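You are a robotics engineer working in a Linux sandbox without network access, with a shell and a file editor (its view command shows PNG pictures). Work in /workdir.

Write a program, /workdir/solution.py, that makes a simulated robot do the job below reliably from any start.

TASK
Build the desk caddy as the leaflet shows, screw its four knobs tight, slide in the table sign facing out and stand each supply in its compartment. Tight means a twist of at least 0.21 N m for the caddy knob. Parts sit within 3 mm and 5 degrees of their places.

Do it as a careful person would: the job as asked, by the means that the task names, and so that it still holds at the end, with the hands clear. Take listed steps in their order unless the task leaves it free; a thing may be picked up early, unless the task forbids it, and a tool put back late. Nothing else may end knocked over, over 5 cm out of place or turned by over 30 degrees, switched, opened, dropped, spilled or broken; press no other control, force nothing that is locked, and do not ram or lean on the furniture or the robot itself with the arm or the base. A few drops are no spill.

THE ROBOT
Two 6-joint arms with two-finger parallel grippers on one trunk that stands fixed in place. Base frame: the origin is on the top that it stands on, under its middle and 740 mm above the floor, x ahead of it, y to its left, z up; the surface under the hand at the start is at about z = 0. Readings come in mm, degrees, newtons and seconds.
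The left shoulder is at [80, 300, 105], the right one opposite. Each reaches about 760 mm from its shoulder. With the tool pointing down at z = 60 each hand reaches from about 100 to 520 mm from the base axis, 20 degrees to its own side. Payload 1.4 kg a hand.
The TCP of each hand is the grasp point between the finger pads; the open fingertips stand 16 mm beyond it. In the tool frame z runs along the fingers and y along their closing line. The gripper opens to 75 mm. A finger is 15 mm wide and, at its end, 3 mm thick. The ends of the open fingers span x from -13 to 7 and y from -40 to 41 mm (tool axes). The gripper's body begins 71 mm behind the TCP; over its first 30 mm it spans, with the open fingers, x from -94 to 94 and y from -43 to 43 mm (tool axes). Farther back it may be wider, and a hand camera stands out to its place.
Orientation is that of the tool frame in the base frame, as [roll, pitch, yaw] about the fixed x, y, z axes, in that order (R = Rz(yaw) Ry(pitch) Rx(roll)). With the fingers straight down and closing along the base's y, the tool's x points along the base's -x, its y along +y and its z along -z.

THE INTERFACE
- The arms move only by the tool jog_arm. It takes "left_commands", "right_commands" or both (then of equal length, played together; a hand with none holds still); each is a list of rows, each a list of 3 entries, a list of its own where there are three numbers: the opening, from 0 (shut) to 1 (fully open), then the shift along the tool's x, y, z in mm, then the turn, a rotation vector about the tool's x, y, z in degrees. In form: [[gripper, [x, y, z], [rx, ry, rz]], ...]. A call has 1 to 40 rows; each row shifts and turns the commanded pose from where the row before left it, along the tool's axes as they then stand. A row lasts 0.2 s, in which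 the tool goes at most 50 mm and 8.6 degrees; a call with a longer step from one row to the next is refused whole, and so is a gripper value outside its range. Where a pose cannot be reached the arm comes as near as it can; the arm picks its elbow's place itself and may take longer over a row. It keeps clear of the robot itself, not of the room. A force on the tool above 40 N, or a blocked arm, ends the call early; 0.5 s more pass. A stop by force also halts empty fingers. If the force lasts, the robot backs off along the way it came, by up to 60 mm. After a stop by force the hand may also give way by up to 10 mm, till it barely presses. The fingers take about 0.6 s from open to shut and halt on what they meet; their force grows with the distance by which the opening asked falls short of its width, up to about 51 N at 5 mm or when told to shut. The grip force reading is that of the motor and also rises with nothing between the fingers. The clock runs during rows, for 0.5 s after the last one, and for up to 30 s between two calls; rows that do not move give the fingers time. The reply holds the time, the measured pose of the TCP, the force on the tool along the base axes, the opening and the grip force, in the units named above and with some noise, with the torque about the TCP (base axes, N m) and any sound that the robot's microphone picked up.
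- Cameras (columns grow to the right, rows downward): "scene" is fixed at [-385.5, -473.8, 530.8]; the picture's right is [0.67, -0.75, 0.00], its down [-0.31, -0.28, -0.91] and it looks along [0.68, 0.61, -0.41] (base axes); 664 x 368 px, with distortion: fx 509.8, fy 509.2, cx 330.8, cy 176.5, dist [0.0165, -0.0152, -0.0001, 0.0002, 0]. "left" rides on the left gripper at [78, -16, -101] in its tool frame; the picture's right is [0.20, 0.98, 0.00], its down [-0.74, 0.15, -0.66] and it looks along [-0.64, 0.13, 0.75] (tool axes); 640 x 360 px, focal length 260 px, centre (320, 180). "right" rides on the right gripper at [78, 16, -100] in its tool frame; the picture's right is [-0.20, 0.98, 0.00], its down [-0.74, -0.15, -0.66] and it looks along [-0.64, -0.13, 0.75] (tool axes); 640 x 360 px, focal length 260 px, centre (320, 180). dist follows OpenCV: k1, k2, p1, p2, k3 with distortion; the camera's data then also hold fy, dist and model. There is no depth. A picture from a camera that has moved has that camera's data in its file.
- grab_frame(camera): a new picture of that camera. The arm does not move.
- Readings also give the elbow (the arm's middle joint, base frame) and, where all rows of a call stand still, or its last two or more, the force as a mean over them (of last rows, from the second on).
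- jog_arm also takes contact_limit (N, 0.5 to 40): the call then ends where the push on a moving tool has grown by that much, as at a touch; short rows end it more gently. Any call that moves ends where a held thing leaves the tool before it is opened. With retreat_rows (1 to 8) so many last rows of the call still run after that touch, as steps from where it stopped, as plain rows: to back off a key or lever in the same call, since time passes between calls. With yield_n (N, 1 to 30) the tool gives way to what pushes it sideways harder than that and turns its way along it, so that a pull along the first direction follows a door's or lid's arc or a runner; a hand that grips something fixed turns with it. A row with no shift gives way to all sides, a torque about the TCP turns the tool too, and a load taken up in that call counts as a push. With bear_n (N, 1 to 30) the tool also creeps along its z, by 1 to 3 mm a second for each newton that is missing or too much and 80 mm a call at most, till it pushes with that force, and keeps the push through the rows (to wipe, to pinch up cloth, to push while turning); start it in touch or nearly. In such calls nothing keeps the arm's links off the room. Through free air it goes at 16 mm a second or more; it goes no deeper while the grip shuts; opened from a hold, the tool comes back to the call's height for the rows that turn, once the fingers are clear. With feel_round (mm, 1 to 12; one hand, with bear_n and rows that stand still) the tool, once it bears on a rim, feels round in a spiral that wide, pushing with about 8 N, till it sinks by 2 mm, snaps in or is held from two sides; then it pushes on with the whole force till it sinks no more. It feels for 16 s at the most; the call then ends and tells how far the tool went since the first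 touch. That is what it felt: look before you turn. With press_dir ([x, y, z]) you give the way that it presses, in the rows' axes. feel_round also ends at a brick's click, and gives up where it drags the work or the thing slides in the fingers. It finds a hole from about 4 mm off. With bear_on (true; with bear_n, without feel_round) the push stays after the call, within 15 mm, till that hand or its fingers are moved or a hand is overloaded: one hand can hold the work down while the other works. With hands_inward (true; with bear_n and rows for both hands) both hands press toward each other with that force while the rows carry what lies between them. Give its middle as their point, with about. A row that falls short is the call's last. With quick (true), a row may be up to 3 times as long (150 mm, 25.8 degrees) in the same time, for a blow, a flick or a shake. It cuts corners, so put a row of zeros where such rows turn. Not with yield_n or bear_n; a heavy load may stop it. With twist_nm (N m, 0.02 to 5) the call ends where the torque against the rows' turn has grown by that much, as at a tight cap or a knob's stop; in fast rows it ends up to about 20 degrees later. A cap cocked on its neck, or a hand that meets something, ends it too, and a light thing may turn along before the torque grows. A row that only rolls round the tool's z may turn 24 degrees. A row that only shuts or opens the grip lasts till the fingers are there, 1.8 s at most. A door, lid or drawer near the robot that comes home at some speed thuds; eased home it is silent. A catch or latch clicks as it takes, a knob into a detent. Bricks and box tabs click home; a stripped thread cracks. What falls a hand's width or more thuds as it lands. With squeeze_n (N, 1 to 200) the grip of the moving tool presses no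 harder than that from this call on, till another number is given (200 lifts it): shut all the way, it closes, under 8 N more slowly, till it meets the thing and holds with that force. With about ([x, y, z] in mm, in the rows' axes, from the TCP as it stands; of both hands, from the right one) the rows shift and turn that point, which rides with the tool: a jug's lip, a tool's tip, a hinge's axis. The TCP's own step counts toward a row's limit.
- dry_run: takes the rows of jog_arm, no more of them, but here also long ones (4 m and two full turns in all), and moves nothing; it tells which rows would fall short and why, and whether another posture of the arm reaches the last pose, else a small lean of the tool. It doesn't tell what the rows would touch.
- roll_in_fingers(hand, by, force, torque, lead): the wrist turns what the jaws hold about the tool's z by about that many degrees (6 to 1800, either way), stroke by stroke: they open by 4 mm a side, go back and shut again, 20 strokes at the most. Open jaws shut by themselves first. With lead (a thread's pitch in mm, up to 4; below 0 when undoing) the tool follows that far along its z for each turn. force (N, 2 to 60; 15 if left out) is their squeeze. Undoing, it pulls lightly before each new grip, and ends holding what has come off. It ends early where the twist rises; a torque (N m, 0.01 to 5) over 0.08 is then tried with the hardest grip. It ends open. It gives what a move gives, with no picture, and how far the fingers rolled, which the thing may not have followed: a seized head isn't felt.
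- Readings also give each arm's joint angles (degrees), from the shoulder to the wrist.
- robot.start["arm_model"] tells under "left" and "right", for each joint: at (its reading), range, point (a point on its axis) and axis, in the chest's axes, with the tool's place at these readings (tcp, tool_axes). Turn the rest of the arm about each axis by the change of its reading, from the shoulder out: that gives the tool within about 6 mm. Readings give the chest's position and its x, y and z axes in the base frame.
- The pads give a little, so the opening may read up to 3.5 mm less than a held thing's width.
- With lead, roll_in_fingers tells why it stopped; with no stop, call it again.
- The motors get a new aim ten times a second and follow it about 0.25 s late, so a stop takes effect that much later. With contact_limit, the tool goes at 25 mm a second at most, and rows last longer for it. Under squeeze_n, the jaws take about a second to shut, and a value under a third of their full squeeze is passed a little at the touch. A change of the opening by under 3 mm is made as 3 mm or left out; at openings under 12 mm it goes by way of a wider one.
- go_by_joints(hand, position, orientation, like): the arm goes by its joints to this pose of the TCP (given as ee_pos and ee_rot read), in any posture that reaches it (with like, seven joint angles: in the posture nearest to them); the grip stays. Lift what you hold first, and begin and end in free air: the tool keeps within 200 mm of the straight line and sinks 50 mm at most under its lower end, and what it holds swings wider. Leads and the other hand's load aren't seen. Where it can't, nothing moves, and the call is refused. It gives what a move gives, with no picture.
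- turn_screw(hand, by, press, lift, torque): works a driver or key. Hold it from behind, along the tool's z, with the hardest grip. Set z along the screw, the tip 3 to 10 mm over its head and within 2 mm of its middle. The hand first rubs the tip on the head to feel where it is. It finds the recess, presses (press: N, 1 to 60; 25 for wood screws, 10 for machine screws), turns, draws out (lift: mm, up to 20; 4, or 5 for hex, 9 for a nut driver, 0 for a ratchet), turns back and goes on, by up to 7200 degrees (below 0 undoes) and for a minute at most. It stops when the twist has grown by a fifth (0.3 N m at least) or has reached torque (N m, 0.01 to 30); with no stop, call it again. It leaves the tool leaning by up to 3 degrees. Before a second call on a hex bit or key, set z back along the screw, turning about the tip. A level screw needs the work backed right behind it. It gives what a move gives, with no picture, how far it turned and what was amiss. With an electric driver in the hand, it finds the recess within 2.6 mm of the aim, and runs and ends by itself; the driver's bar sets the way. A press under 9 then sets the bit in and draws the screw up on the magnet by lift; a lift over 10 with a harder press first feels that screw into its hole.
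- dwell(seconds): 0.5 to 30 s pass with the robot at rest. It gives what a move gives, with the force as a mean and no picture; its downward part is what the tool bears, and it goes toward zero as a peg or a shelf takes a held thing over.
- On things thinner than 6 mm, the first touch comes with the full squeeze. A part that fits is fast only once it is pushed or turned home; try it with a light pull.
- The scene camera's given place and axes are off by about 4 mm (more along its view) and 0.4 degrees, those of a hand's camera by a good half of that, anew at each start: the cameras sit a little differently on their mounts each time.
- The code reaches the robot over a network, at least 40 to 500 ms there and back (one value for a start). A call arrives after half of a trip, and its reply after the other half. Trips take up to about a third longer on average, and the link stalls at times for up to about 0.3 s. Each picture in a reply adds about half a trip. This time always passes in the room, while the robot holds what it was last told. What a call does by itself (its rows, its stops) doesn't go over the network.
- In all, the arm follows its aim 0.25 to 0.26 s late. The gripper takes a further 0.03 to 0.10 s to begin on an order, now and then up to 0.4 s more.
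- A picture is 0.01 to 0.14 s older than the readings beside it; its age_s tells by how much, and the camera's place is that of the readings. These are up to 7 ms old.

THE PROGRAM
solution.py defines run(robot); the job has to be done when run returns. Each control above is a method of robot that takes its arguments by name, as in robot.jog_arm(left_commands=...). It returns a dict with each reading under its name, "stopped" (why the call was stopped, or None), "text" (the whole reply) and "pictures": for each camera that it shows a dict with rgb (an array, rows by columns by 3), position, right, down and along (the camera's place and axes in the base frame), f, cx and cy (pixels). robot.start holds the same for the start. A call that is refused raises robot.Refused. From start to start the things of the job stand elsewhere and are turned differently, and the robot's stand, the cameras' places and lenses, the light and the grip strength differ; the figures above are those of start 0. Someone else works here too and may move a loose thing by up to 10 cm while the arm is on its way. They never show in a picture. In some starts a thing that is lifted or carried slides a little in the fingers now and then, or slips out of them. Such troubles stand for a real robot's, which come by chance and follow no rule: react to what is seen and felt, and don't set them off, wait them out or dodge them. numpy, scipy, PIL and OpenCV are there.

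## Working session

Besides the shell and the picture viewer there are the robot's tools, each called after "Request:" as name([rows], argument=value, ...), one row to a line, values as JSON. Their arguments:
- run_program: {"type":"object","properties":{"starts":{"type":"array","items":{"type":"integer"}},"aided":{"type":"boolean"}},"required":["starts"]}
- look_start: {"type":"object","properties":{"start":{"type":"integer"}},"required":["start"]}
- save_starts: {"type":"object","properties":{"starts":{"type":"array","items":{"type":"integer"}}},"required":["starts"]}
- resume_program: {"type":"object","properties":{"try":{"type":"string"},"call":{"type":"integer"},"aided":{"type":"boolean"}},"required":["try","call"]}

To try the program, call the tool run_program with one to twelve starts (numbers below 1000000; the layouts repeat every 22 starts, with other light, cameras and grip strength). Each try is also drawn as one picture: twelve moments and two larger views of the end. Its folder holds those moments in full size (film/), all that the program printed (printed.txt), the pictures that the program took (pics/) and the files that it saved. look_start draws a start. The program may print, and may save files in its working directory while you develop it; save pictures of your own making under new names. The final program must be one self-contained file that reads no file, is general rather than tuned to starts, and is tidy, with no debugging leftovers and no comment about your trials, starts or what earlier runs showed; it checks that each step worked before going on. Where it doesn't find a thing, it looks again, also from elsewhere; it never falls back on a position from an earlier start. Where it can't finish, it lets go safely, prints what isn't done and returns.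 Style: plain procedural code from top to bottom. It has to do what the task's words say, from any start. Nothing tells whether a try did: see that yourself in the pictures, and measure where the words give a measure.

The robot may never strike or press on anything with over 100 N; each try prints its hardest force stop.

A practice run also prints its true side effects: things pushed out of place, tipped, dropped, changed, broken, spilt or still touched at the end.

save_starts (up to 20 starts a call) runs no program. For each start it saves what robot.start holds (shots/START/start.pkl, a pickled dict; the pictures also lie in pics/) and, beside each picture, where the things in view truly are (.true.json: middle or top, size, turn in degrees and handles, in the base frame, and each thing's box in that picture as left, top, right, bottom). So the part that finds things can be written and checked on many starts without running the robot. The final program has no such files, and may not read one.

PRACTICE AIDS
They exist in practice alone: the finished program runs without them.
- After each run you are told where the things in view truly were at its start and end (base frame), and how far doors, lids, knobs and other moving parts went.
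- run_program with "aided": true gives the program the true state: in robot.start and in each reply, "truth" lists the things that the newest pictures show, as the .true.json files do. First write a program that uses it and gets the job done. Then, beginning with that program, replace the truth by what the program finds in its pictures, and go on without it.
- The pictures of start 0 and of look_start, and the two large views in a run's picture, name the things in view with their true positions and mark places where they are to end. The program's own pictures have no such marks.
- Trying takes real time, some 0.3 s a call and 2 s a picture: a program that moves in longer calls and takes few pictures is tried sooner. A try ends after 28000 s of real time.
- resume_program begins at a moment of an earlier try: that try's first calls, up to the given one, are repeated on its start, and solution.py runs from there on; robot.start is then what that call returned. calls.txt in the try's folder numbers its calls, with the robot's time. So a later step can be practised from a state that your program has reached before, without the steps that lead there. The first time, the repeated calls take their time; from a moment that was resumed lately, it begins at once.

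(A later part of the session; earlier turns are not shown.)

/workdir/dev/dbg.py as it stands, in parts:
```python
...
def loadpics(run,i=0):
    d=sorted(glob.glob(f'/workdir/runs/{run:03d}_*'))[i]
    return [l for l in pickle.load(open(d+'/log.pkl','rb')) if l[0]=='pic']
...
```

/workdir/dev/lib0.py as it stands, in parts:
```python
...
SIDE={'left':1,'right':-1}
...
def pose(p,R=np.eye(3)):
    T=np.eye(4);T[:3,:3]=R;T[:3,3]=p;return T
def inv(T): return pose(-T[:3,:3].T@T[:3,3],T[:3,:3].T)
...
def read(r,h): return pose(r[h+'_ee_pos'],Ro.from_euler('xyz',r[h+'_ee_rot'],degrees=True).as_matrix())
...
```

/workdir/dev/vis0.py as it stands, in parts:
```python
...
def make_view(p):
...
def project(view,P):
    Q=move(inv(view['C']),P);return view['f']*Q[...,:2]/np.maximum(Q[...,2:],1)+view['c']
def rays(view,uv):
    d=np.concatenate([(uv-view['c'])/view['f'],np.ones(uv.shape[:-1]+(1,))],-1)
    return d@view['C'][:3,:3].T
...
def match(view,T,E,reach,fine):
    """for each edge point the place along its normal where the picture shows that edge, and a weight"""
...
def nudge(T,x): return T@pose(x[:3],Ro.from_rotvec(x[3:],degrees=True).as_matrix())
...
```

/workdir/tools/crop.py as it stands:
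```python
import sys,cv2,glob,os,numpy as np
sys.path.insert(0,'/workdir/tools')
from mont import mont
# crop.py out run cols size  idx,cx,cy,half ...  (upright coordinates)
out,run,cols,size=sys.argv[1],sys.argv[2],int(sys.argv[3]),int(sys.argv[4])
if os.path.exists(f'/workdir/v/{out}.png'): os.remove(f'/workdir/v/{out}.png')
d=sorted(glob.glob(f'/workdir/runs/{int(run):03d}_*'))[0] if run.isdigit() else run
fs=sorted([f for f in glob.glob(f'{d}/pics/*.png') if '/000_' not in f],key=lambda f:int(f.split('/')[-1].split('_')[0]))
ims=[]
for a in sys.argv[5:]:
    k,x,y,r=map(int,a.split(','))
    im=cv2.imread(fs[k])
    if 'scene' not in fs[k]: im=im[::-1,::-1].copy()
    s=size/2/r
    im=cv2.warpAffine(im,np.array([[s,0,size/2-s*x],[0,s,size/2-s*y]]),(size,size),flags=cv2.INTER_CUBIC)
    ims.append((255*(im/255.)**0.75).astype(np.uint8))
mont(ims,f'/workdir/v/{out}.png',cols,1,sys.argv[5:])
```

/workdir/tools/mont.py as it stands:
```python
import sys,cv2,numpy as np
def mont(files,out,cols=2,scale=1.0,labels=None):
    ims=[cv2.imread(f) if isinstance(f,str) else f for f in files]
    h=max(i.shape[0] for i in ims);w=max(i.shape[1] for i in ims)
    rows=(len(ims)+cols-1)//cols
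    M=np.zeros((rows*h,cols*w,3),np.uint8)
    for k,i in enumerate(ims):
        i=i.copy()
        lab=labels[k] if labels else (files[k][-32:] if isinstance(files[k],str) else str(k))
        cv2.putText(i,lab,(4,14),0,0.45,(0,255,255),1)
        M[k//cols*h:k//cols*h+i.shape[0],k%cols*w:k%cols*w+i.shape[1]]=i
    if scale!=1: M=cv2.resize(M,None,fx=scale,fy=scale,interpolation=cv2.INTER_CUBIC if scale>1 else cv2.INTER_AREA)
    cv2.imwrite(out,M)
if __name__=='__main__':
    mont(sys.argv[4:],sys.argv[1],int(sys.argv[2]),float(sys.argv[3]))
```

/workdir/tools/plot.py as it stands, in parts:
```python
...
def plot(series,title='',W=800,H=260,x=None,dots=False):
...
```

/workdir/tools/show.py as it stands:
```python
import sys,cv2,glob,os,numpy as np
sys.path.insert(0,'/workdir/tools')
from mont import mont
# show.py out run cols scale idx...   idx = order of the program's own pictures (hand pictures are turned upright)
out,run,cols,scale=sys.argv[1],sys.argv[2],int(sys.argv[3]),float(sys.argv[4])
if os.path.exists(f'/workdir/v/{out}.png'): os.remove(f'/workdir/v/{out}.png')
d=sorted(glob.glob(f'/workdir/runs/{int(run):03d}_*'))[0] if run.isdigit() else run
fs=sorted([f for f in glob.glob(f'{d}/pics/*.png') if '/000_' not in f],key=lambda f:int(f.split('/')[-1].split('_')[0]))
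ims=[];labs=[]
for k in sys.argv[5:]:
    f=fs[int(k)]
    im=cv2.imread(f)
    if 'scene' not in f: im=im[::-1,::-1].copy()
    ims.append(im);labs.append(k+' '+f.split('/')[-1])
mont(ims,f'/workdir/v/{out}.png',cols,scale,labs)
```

Request:
run_program(starts=[0], aided=true)

```text
start 0: the program ran to its end; ended at 66 s after 58 calls; force stops 0; side effects: none; picture: runs/010_start0/film.png
truly, at the start (base frame, mm): caddy base middle [263.0, 215.0, 40.0], turned 87.0 degrees; corner post middle [325.0, 504.0, 33.0], turned 103.0 degrees; yellow caddy wall middle [294.0, 405.0, 36.0], turned -90.0 degrees; green caddy wall middle [338.0, 405.0, 36.0], turned -90.0 degrees; blue caddy wall middle [250.0, 405.0, 36.0], turned -90.0 degrees; lower divider middle [255.0, 45.0, 35.0], turned -90.0 degrees; upper divider middle [295.0, 45.0, 35.0], turned -90.0 degrees; table sign middle [190.0, 45.0, 30.0], turned -90.0 degrees; crayon tube middle [364.0, 60.0, 51.0], turned 76.0 degrees; glue stick middle [125.0, -156.0, 55.0], turned -11.0 degrees; glue bottle middle [73.0, 125.0, 65.0], turned -99.0 degrees; pencil tube middle [219.0, -61.0, 56.0], turned 62.0 degrees; caddy knob middle [404.0, 351.0, 7.0], turned 82.0 degrees; caddy knob middle [400.0, 182.0, 7.0], turned 50.0 degrees; caddy knob middle [140.0, -47.0, 7.0], turned 47.0 degrees; caddy knob middle [373.0, -66.0, 7.0], turned 137.0 degrees
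truly, at the end (base frame, mm): caddy base middle [257.0, 176.0, 40.0], turned 94.0 degrees; corner post middle [234.0, 522.0, 33.0], turned 33.0 degrees; corner post middle [325.0, 504.0, 33.0], turned 103.0 degrees; corner post middle [297.0, 580.0, 33.0], turned -103.0 degrees; corner post middle [320.0, 632.0, 33.0], turned 33.0 degrees; red caddy wall middle [203.0, 405.0, 36.0], turned -90.0 degrees; yellow caddy wall middle [294.0, 405.0, 36.0], turned -90.0 degrees; green caddy wall middle [338.0, 405.0, 36.0], turned -90.0 degrees; blue caddy wall middle [250.0, 405.0, 36.0], turned -90.0 degrees; lower divider middle [255.0, 45.0, 35.0], turned -90.0 degrees; upper divider middle [295.0, 45.0, 35.0], turned -90.0 degrees; table sign middle [190.0, 45.0, 30.0], turned -90.0 degrees; crayon tube middle [364.0, 60.0, 51.0], turned 76.0 degrees; glue stick middle [125.0, -156.0, 55.0], turned -11.0 degrees; glue bottle middle [73.0, 125.0, 65.0], turned -99.0 degrees; pencil tube middle [219.0, -61.0, 56.0], turned 62.0 degrees
1 75.0 0.0
0.75 56.0 0.0
0.5 38.0 0.1
0.3 23.0 0.2
0.12 10.0 0.0
0 0.0 39.0
1 75.0 0.1
0.75 56.0 0.0
0.5 38.0 0.0
0.3 23.0 0.0
0.12 10.0 0.0
0 0.0 39.3
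t: 37.1
left_ee_pos: [264.4, 217.2, 25.8]
left_ee_rot: [179.7, 0.7, 179.9]
left_wrist_force: [2.6, 1.1, 7.2]
left_mean force: [1.46, 0.59, 6.31]
left_moment: [0.06, 0.08, -0.03]
left_gripper_width: 0.0
left_finger_force: 39.6
left_joint angles: [18.7, 2.0, 0.0, 125.7, 51.8, 90.4, 18.6]
left_elbow: [87.0, 291.1, 368.9]
right_ee_pos: [380.5, -300.6, 259.6]
right_ee_rot: [179.9, 49.7, -179.9]
right_wrist_force: [0.6, -0 None
['left_mean force', 'right_mean force']
[265.3, 219.6, 25.8] [2.7, -3.4, 9.1] None 39.3
[([263.0, 215.0, 40.0], 87.0, 0)]
[266.2, 224.8, 25.8] [1.3, -5.4, 8.8] None 41.8
[([263.0, 215.0, 40.0], 87.0, 0)]
[261.2, 236.2, 111.4] [-179.7, -0.8, -179.8]
4.8 51.0 [([263.0, 217.0, 40.0], 86.0, 0)]
[215.3, 268.5, 51.9] [1.16, 3.85, 2.46] [([262.0, 213.0, 40.0], 87.0, 0)]
[214.2, 261.5, 52.0] [-0.33, 3.36, 2.94] [([262.0, 206.0, 40.0], 87.0, 0)]
[212.4, 253.2, 52.1] [-1.23, 3.94, 2.64] [([261.0, 198.0, 40.0], 88.0, 0)]
[212.0, 252.8, 54.3] [-2.55, 3.18, -3.05] [([261.0, 198.0, 42.0], 88.0, 1)]
[208.6, 254.1, 60.3] [-1.76, 1.12, -4.56] [([257.0, 200.0, 45.0], 88.0, 2)]
[210.7, 253.4, 68.1] [-1.2, 1.31, -4.36] [([259.0, 199.0, 53.0], 88.0, 2)]
[([257.0, 176.0, 40.0], 94.0, 0)]
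real time 42.6024124622345
```

```bash
cd /workdir
python3 - <<'E'
import cv2,glob,numpy as np,sys
sys.path.insert(0,'tools')
from mont import mont
fs=sorted([f for f in glob.glob('runs/010_start0/pics/*.png') if '/000_' not in f])
ims=[]
for k in (0,2,4,6):
    im=cv2.imread(fs[k])[::-1,::-1][:260,80:580]
    im=cv2.resize((255*(im/255.)**0.6).astype(np.uint8),None,fx=2,fy=2,interpolation=cv2.INTER_CUBIC)
    for x in range(100,580,20): cv2.line(im,((x-80)*2,0),((x-80)*2,6 if x%100 else 520),(0,0,255),1)
    for y in range(0,260,20): cv2.line(im,(0,y*2),(6 if y%100 else 1000,y*2),(0,0,255),1)
    ims.append(im)
mont(ims,'v/a.png',2)
E
```

```text
(no output)
```

View /workdir/v/a.png

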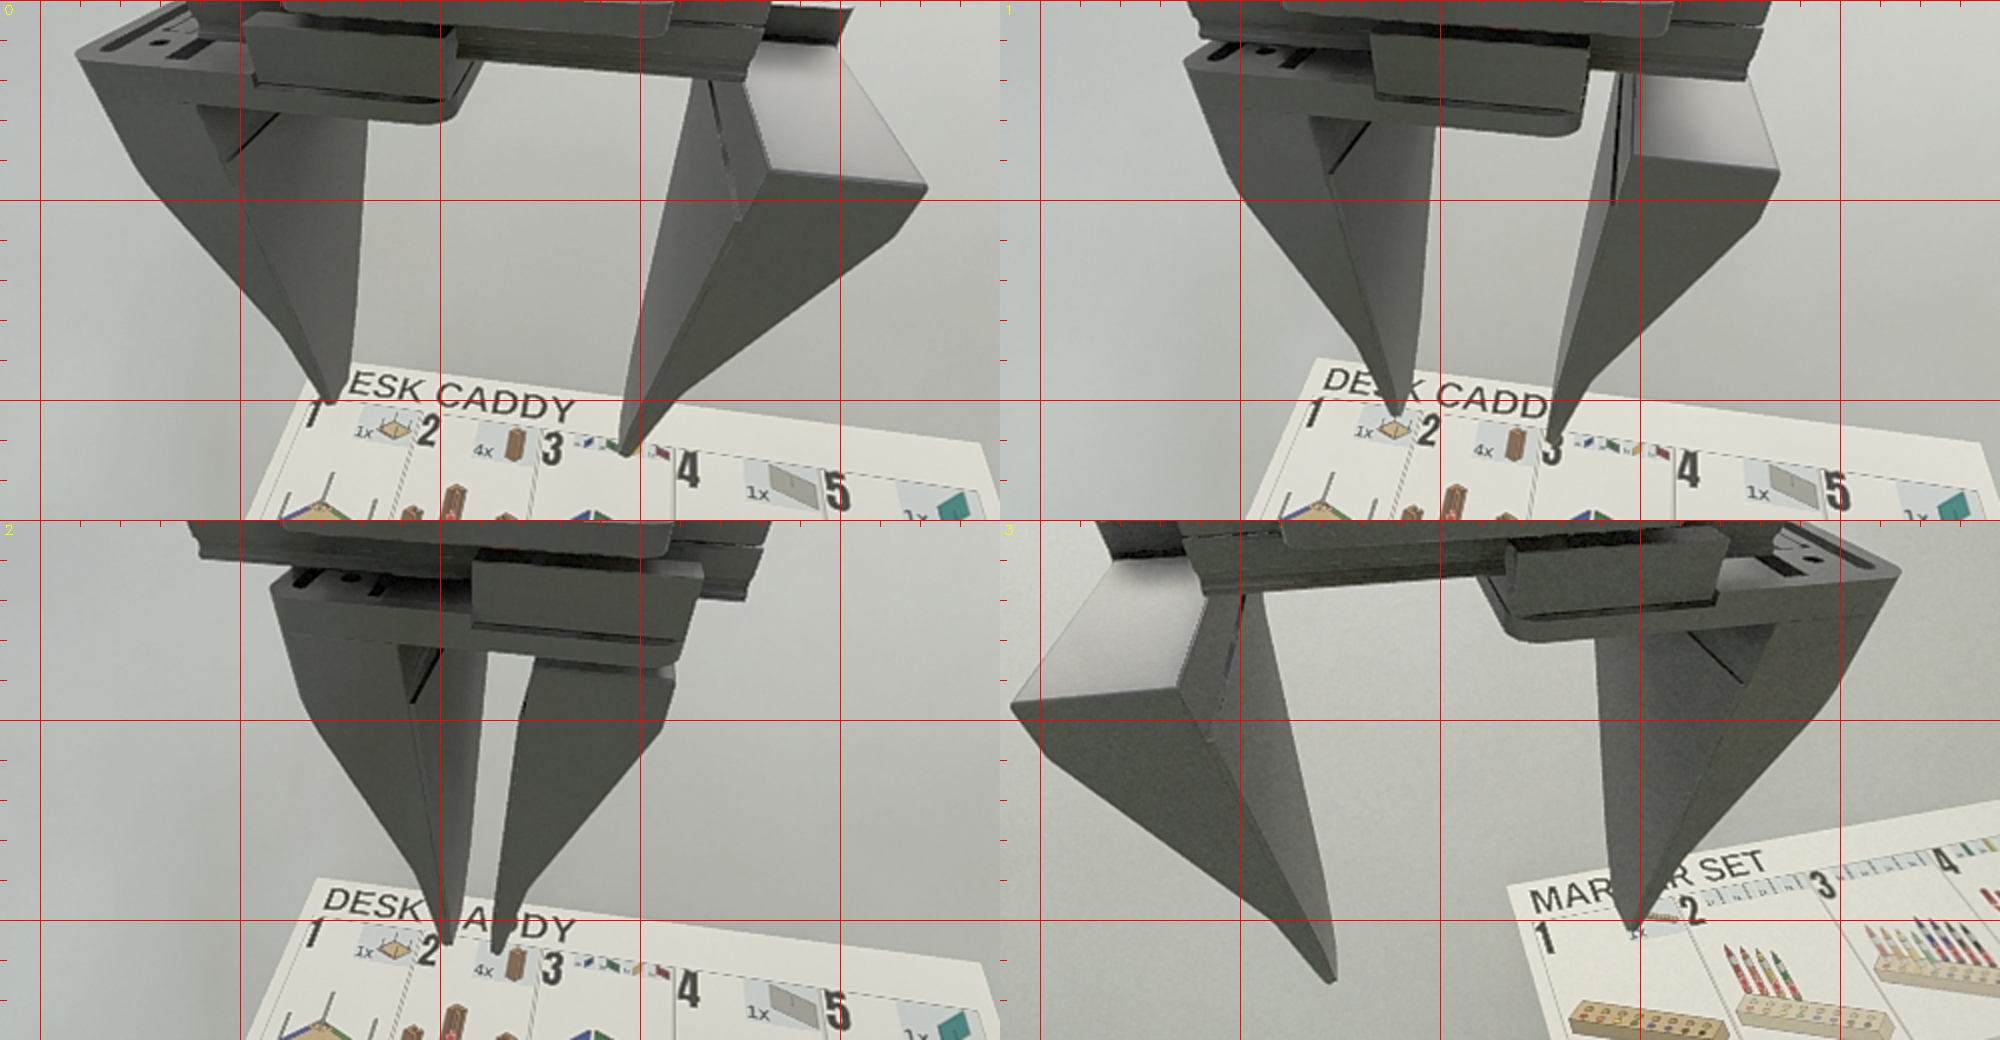

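```bash
cd /workdir; cat > dev/g7.py <<'E'
for f in ['lib0','vis0','models0','dbg']: exec(open(f'/workdir/dev/{f}.py').read())
from scipy.optimize import least_squares
L=loadpics(10)
V={'B tip out':[(629,457),(558,444),(500,434)],'B tip in':[(619,451),(547,439),(491,430)],'B knee':[(678,398),(592,381),(527,370)],'B shoulder':[(895,236),(760,222),(661,210)],'B top out':[(928,188),(780,174),(675,164)],'B top in':[(770,170),(635,156)],'B in mid':[(738,219),(613,204),(519,196)],
'A tip out':[(326,404),(392,415),(443,424)],'A tip in':[(336,404),(402,415),(452,424)],'A far knee':[(351,365),(416,378),(466,388)],'A knee':[(280,330),(357,342),(412,350)],'A shoulder':[(138,170),(228,172),(301,180)],'A top out':[(76,54),(184,62),(271,69)],'A in mid':[(228,161),(332,174),(411,183)]}
v=make_view(L[0][2]);v['C']=inv(read(L[0][3],'left'))@v['C'];print(v['C'])
for n,o in V.items():
    s=1 if n[0]=='A' else -1
    def res(x): return np.concatenate([project(v,x*[1,s,1]+[0,s*w/2,0])-[639-(u/2+80),359-y/2] for (u,y),w in zip(o,(75,38,10))])
    r=least_squares(res,[0,0,0.]);print(n,r.x,np.abs(r.fun).max().round(1))
for s,pts in ((1,[(367,120),(360,250),(351,365),(345,385)]),(-1,[(693,80),(660,230),(635,360),(622,425)])):
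    for u,y in pts:
        d=rays(v,np.array([639-(u/2+80),359-y/2]));o=v['C'][:3,3];print(s,o+d*(s*37.5-o[1])/d[1])
E
python3 dev/g7.py
```

```text
[[   0.2    -0.74   -0.64   77.73]
 [   0.98    0.15    0.13  -15.08]
 [   0.     -0.66    0.75 -101.13]
 [   0.      0.      0.      1.  ]]
B tip out [ 4.88  0.96 12.37] 1.1
B tip in [ 4.01 -1.69 12.24] 0.6
B knee [  3.72   5.7  -12.65] 1.1
B shoulder [  5.07  23.18 -56.74] 0.5
B top out [  4.8   23.11 -64.12] 0.4
B top in [  3.29   3.64 -63.79] 0.1
B in mid [  5.56   1.67 -56.95] 0.8
A tip out [ 4.83  4.51 12.57] 0.2
A tip in [ 3.54  2.39 13.77] 0.3
A far knee [-5.17  0.41  7.9 ] 1.0
A knee [  2.99  10.73 -12.74] 1.0
A shoulder [  1.09  28.51 -51.52] 3.0
A top out [  3.84  26.33 -71.51] 0.6
A in mid [  4.56   6.21 -56.25] 0.7
1 [-41.32  37.5  -43.7 ]
1 [-23.79  37.5  -17.76]
1 [-4.91 37.5   6.64]
1 [ 0.55 37.5   8.63]
-1 [-56.63 -37.5  -53.11]
-1 [-40.71 -37.5  -23.13]
-1 [-19.9  -37.5    3.77]
-1 [ -9.16 -37.5   19.02]
```

```bash
cd /workdir; cat > dev/g8.py <<'E'
for f in ['lib0','vis0','models0','dbg']: exec(open(f'/workdir/dev/{f}.py').read())
from scipy.optimize import least_squares
from scipy.sparse import lil_matrix
L=loadpics(10)
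MOUNT={'left':pose([78,-16,-101.3],Ro.from_matrix([[.2025,-.7386,-.6430],[.9793,.1527,.1330],[0,-.6566,.7542]]).as_matrix())}
Ms={h:[] for h in SIDE}
obs=[]
for l in L[:12]:
    if l[3][l[1]+'_gripper_width']>5: obs.append((l[1],l[3][l[1]+'_gripper_width'],make_view(l[2]),0 if l[1]=='left' else 1))
g=2
for s in list(range(24))+[30,44,52]:
    st=pickle.load(open(f'shots/{s}/start.pkl','rb'))
    for h in SIDE:
        v=make_view(st['pictures'][h]);Ms[h].append(inv(read(st,h))@v['C'])
        if s>0: obs.append((h,75,v,g));g+=1
for h in SIDE:
    MOUNT[h]=pose(np.mean([m[:3,3] for m in Ms[h]],0),Ro.from_matrix([m[:3,:3] for m in Ms[h]]).mean().as_matrix());print(h,MOUNT[h][:3,3],Ro.from_matrix(MOUNT[h][:3,:3]).as_rotvec(degrees=True))
# tip-out, knee-out, shoulder-out, tip-in, far tip, far knee, far top
V0=np.array([[6,3,15.5],[5.5,8,-10],[6,25,-52],[6,0,15.5],[1,0,15],[-6,0,9],[-45,0,-42.]])
SEG=[(0,1,10),(1,2,14),(0,3,2),(4,5,3),(5,6,16)]
def pts(V,w):
    P=[];D=[]
    for s in (1,-1):
        for a,b,n in SEG:
            t=(np.arange(n)+.5)/n
            P.append((V[a]+t[:,None]*(V[b]-V[a]))*[1,s,1]+[0,s*w/2,0]);D.append(np.tile((V[b]-V[a])*[1,s,1]*(1 if a<4 else -1)*s*(-1 if (a,b)==(0,3) else 1),(n,1)))
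    return np.vstack(P),np.vstack(D)
V=V0.copy();X=np.zeros((g,6))
for it,reach in enumerate((10,6,3,2,2,1.5)):
    data=[]
    for h,w,v,k in obs:
        v['C']=nudge(MOUNT[h],X[k]);P,D=pts(V,w);uv=project(v,P);t=project(v,P+.01*D)-uv;t/=np.linalg.norm(t,axis=1)[:,None];N=np.c_[-t[:,1],t[:,0]]
        E=dict(P=P,N=N,side=np.tile([-1,BLACK],(len(P),1)))
        goal,wt=match(v,np.eye(4),E,reach,it>2)
        if it==0:
            E['side']=E['side'][:,::-1];g2,w2=match(v,np.eye(4),E,reach,0)
            if k==0 and w==75: print(wt.sum(),w2.sum())
            if w2.sum()>wt.sum(): goal,wt=g2,w2;flip=True
            else: flip=False
        elif flip: E['side']=E['side'][:,::-1];goal,wt=match(v,np.eye(4),E,reach,it>2)
        if w<60: wt=wt*(P[:,1]*SIDE[h]>0)+wt*(P[:,1]*SIDE[h]<0)*(P[:,0]>4)
        data.append((goal,wt,N))
    def res(x):
        V=x[:21].reshape(7,3);X=x[21:].reshape(-1,6);out=[]
        for (h,w,v,k),(goal,wt,N) in zip(obs,data):
            vv=dict(C=nudge(MOUNT[h],X[k]),f=v['f'],c=v['c']);out.append(((goal-project(vv,pts(V,w)[0]))*N).sum(1)*wt/(0.3*reach))
        return np.concatenate(out+[((V-V0)/np.where(V0==0,.01,3)).ravel(),(X/[2,2,2,.25,.25,.25]).ravel()])
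    x=np.r_[V.ravel(),X.ravel()];n=len(res(x));S=lil_matrix((n,len(x)));S[:,:21]=1;m=len(data[0][1])
    for i,o in enumerate(obs): S[i*m:(i+1)*m,21+6*o[3]:27+6*o[3]]=1
    for j in range(len(x)): S[len(obs)*m+j,j]=1
    r=least_squares(res,x,jac_sparsity=S,loss='cauchy',max_nfev=12);V=r.x[:21].reshape(7,3);X=r.x[21:].reshape(-1,6)
    print(reach,np.median(np.abs(r.fun[:len(obs)*m]))*.3*reach)
print(V);print(X.mean(0),X.std(0));print(X[:4])
ims=[]
for i in (0,3,11,12):
    h,w,v,k=obs[i];v['C']=nudge(MOUNT[h],X[k]);im=cv2.resize((255*(v['rgb']/255)**.7).astype(np.uint8)[...,::-1],None,fx=3,fy=3,interpolation=cv2.INTER_CUBIC)
    for p in project(v,pts(V,w)[0]): cv2.circle(im,tuple(((p+.5)*3).astype(int)),2,(0,0,255),-1)
    ims.append(im[::-1,::-1][300:750,500:1400].copy())
mont(ims,'v/a.png',2)
E
python3 dev/g8.py
```

```text
left [  78.32  -16.09 -101.32] [-34.36 -27.94  74.7 ]
right [  78.15   16.2  -100.26] [-29.5  -36.24  96.82]
84.72185581071037 4.193146946884337
10 0.7909789039118256
6 0.5665420878152857
3 0.46605710788727317
2 0.3178397952249394
2 0.31093615961296706
1.5 0.2667066902720056
[[  6.05   2.86  15.02]
 [  6.2    7.17 -11.12]
 [  6.06  24.33 -52.48]
 [  5.3    0.    15.11]
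 [  1.1   -0.    14.89]
 [ -7.02  -0.77   9.7 ]
 [-46.1    0.64 -41.27]]
[-0.01 -0.03 -0.    0.04 -0.01 -0.  ] [0.22 0.48 0.32 0.7  0.44 0.16]
[[-0.46 -0.7   0.05  0.56 -0.33  0.11]
 [-0.16  0.2   0.58 -0.11  0.49 -0.44]
 [-0.38  0.34  0.18 -0.41 -0.72  0.12]
 [-0.19 -0.38 -0.25  0.41 -0.36  0.2 ]]
```

View /workdir/v/a.png

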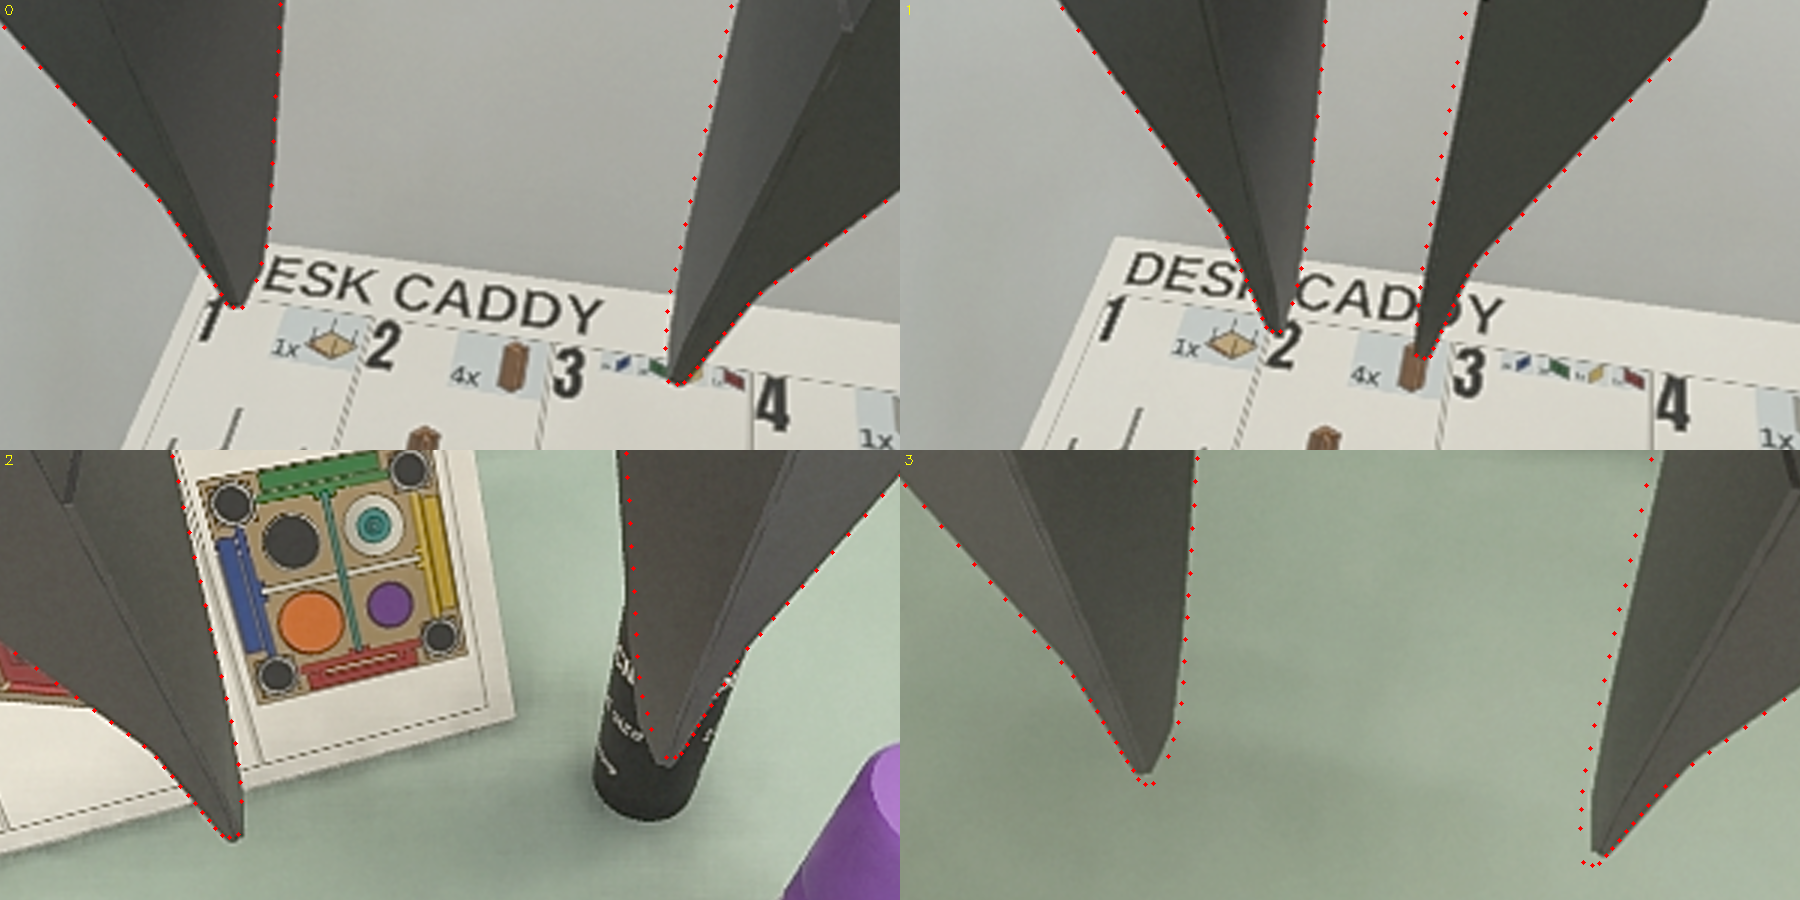

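```bash
cd /workdir && ls -la . dev tools && cat dev/lib0.py
```

```text
.:
total 48
drwxr-xr-x  9 agent agent 4096 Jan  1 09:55 .
drwxr-xr-x 22 root  root  4096 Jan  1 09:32 ..
drwxr-xr-x  2 agent agent 4096 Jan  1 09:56 dev
drwxr-xr-x  2 agent agent 4096 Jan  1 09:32 pics
drwxr-xr-x 12 agent agent 4096 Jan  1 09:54 runs
drwxr-xr-x 29 agent agent 4096 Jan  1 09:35 shots
-rw-r--r--  1 agent agent 5133 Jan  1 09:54 solution.py
drwxr-xr-x  3 agent agent 4096 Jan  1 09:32 start0
drwxr-xr-x  2 agent agent 4096 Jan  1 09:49 tools
drwxr-xr-x  2 agent agent 4096 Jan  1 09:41 v

dev:
total 176
drwxr-xr-x 2 agent agent  4096 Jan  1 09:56 .
drwxr-xr-x 9 agent agent  4096 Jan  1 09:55 ..
-rw-r--r-- 1 agent agent 86693 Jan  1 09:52 cal.pkl
-rw-r--r-- 1 agent agent  3239 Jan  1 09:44 dbg.py
-rw-r--r-- 1 agent agent   717 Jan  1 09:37 e1.py
-rw-r--r-- 1 agent agent   914 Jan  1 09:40 e2.py
-rw-r--r-- 1 agent agent   690 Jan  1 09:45 e3.py
-rw-r--r-- 1 agent agent   561 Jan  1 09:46 e4.py
-rw-r--r-- 1 agent agent  1311 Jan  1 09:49 e5.py
-rw-r--r-- 1 agent agent  1709 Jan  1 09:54 e6.py
-rw-r--r-- 1 agent agent   492 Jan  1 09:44 g1.py
-rw-r--r-- 1 agent agent  1657 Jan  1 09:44 g2.py
-rw-r--r-- 1 agent agent   346 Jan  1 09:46 g3.py
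-rw-r--r-- 1 agent agent   724 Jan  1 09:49 g4.py
-rw-r--r-- 1 agent agent  2094 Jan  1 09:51 g5.py
-rw-r--r-- 1 agent agent  1855 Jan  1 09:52 g6.py
-rw-r--r-- 1 agent agent  1297 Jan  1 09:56 g7.py
-rw-r--r-- 1 agent agent  3416 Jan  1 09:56 g8.py
-rw-r--r-- 1 agent agent  3424 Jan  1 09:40 lib0.py
-rw-r--r-- 1 agent agent  1386 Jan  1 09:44 models0.py
-rw-r--r-- 1 agent agent 10260 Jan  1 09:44 vis0.py

tools:
total 28
drwxr-xr-x 2 agent agent 4096 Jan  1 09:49 .
drwxr-xr-x 9 agent agent 4096 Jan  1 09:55 ..
-rw-r--r-- 1 agent agent  897 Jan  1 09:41 crop.py
-rw-r--r-- 1 agent agent  858 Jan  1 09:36 kin0.py
-rw-r--r-- 1 agent agent  794 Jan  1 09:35 mont.py
-rw-r--r-- 1 agent agent 1362 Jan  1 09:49 plot.py
-rw-r--r-- 1 agent agent  802 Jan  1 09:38 show.py
import numpy as np, cv2, time, pickle
from scipy.spatial.transform import Rotation as Ro
np.set_printoptions(precision=2,suppress=True,linewidth=170)
SIDE={'left':1,'right':-1}
DOWN=np.diag([-1.,1,-1])
def rx(a): return Ro.from_euler('x',a,degrees=True).as_matrix()
def ry(a): return Ro.from_euler('y',a,degrees=True).as_matrix()
def rz(a): return Ro.from_euler('z',a,degrees=True).as_matrix()
def pose(p,R=np.eye(3)):
    T=np.eye(4);T[:3,:3]=R;T[:3,3]=p;return T
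def inv(T): return pose(-T[:3,:3].T@T[:3,3],T[:3,:3].T)
def tool(p,yaw=0,tilt=0,lean=0): return pose(p,rz(yaw)@rx(lean)@ry(-tilt)@DOWN)
def read(r,h): return pose(r[h+'_ee_pos'],Ro.from_euler('xyz',r[h+'_ee_rot'],degrees=True).as_matrix())
LO=np.array([-148,-88,2,-88,2,-118.]);HI=np.array([173,118,175,88,178,118.])
def ik(h,T):
    s=SIDE[h];W=T[:3,3]+T[:3,:3]@[-44,0,-166.3]-[60,300*s,105]
    az=np.degrees(np.arctan2(W[1],W[0]))
    M=rz(-az)@T[:3,:3]@DOWN
    ph,b,c=Ro.from_matrix(M).as_euler('YXZ',degrees=True)
    r=np.hypot(W[0],W[1])-20+74*np.sin(np.radians(ph));z=W[2]+74*np.cos(np.radians(ph))
    L1,L2=264,252.24;d=np.hypot(r,z)
    ce=(d*d-L1*L1-L2*L2)/(2*L1*L2)
    if abs(ce)>1: return None
    e=np.arccos(ce)
    q1=np.degrees(np.arctan2(r,z)-np.arctan2(L2*np.sin(e),L1+L2*ce))
    q3=np.degrees(e)+13.76
    return np.array([-s*az,q1,q3,180+ph-q1-q3,90+s*b,s*c])
def fk(h,q):
    s=SIDE[h]
    def ab(p,R): return pose(np.array(p)-R@p,R)
    y=300*s
    return ab([60,y,0],rz(-s*q[0]))@ab([80,y,105],ry(q[1]))@ab([80,y,369],ry(q[2]-90))@ab([325,y,429],ry(q[3]-90))@ab([325,y,355],rx(s*(q[4]-90)))@ab([325,y,355],rz(s*q[5]))@pose([281,y,188.7],DOWN)
def margin(h,T):
    q=ik(h,T)
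    return -99 if q is None else min((q-LO).min(),(HI-q).min())
def joints(r,h): return np.delete(np.array(r[h+'_joint angles']),2)
def rows_between(A,B,g,mm=40,deg=8):
    d=B[:3,3]-A[:3,3];rv=Ro.from_matrix(A[:3,:3].T@B[:3,:3]).as_rotvec()
    n=int(max(1,np.ceil(np.linalg.norm(d)/mm),np.ceil(np.degrees(np.linalg.norm(rv))/deg)))
    out=[]
    for k in range(n):
        R=A[:3,:3]@Ro.from_rotvec(rv*k/n).as_matrix()
        out.append([g,(R.T@d/n).tolist(),np.degrees(rv/n).tolist()])
    return out
def diff(A,B):
    return np.r_[B[:3,3]-A[:3,3],np.degrees(Ro.from_matrix(B[:3,:3]@A[:3,:3].T).as_rotvec())]
class Dev:
    def __init__(s,robot):
        s.robot=robot;s.r=robot.start;s.cmd={h:read(robot.start,h) for h in SIDE};s.g={h:robot.start[h+'_gripper_width']/75 for h in SIDE};s.log=[];s.t0=time.time()
    def go(s,h,P,g=None,mm=40,deg=8,still=0,**k):
        if g is not None: s.g[h]=g
        assert margin(h,P)>0,(P,ik(h,P))
        rows=rows_between(s.cmd[h],P,min(1,s.g[h]),mm,deg)+[[min(1,s.g[h]),[0,0,0],[0,0,0]]]*still
        for i in range(0,len(rows),40):
            s.r=s.robot.jog_arm(**{h+'_commands':rows[i:i+40]},**k)
        s.cmd[h]=P
        if s.r['stopped']: print('STOP',s.r['stopped'])
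        s.log.append(('go',h,P,{a:b for a,b in s.r.items() if a!='pictures'}))
        return s.r
    def pic(s,h):
        p=s.robot.grab_frame(camera=h)['pictures'][h]
        s.log.append(('pic',h,p,{a:b for a,b in s.r.items() if a!='pictures'}))
        return p
    def save(s):
        pickle.dump(s.log,open('log.pkl','wb'));print('real time',time.time()-s.t0)
def aim(p,yaw,tilt,at):
    """tool pose that puts the world point p at the tool point at"""
    T=tool([0,0,0],yaw,tilt);T[:3,3]=np.array(p)-T[:3,:3]@at;return T
```

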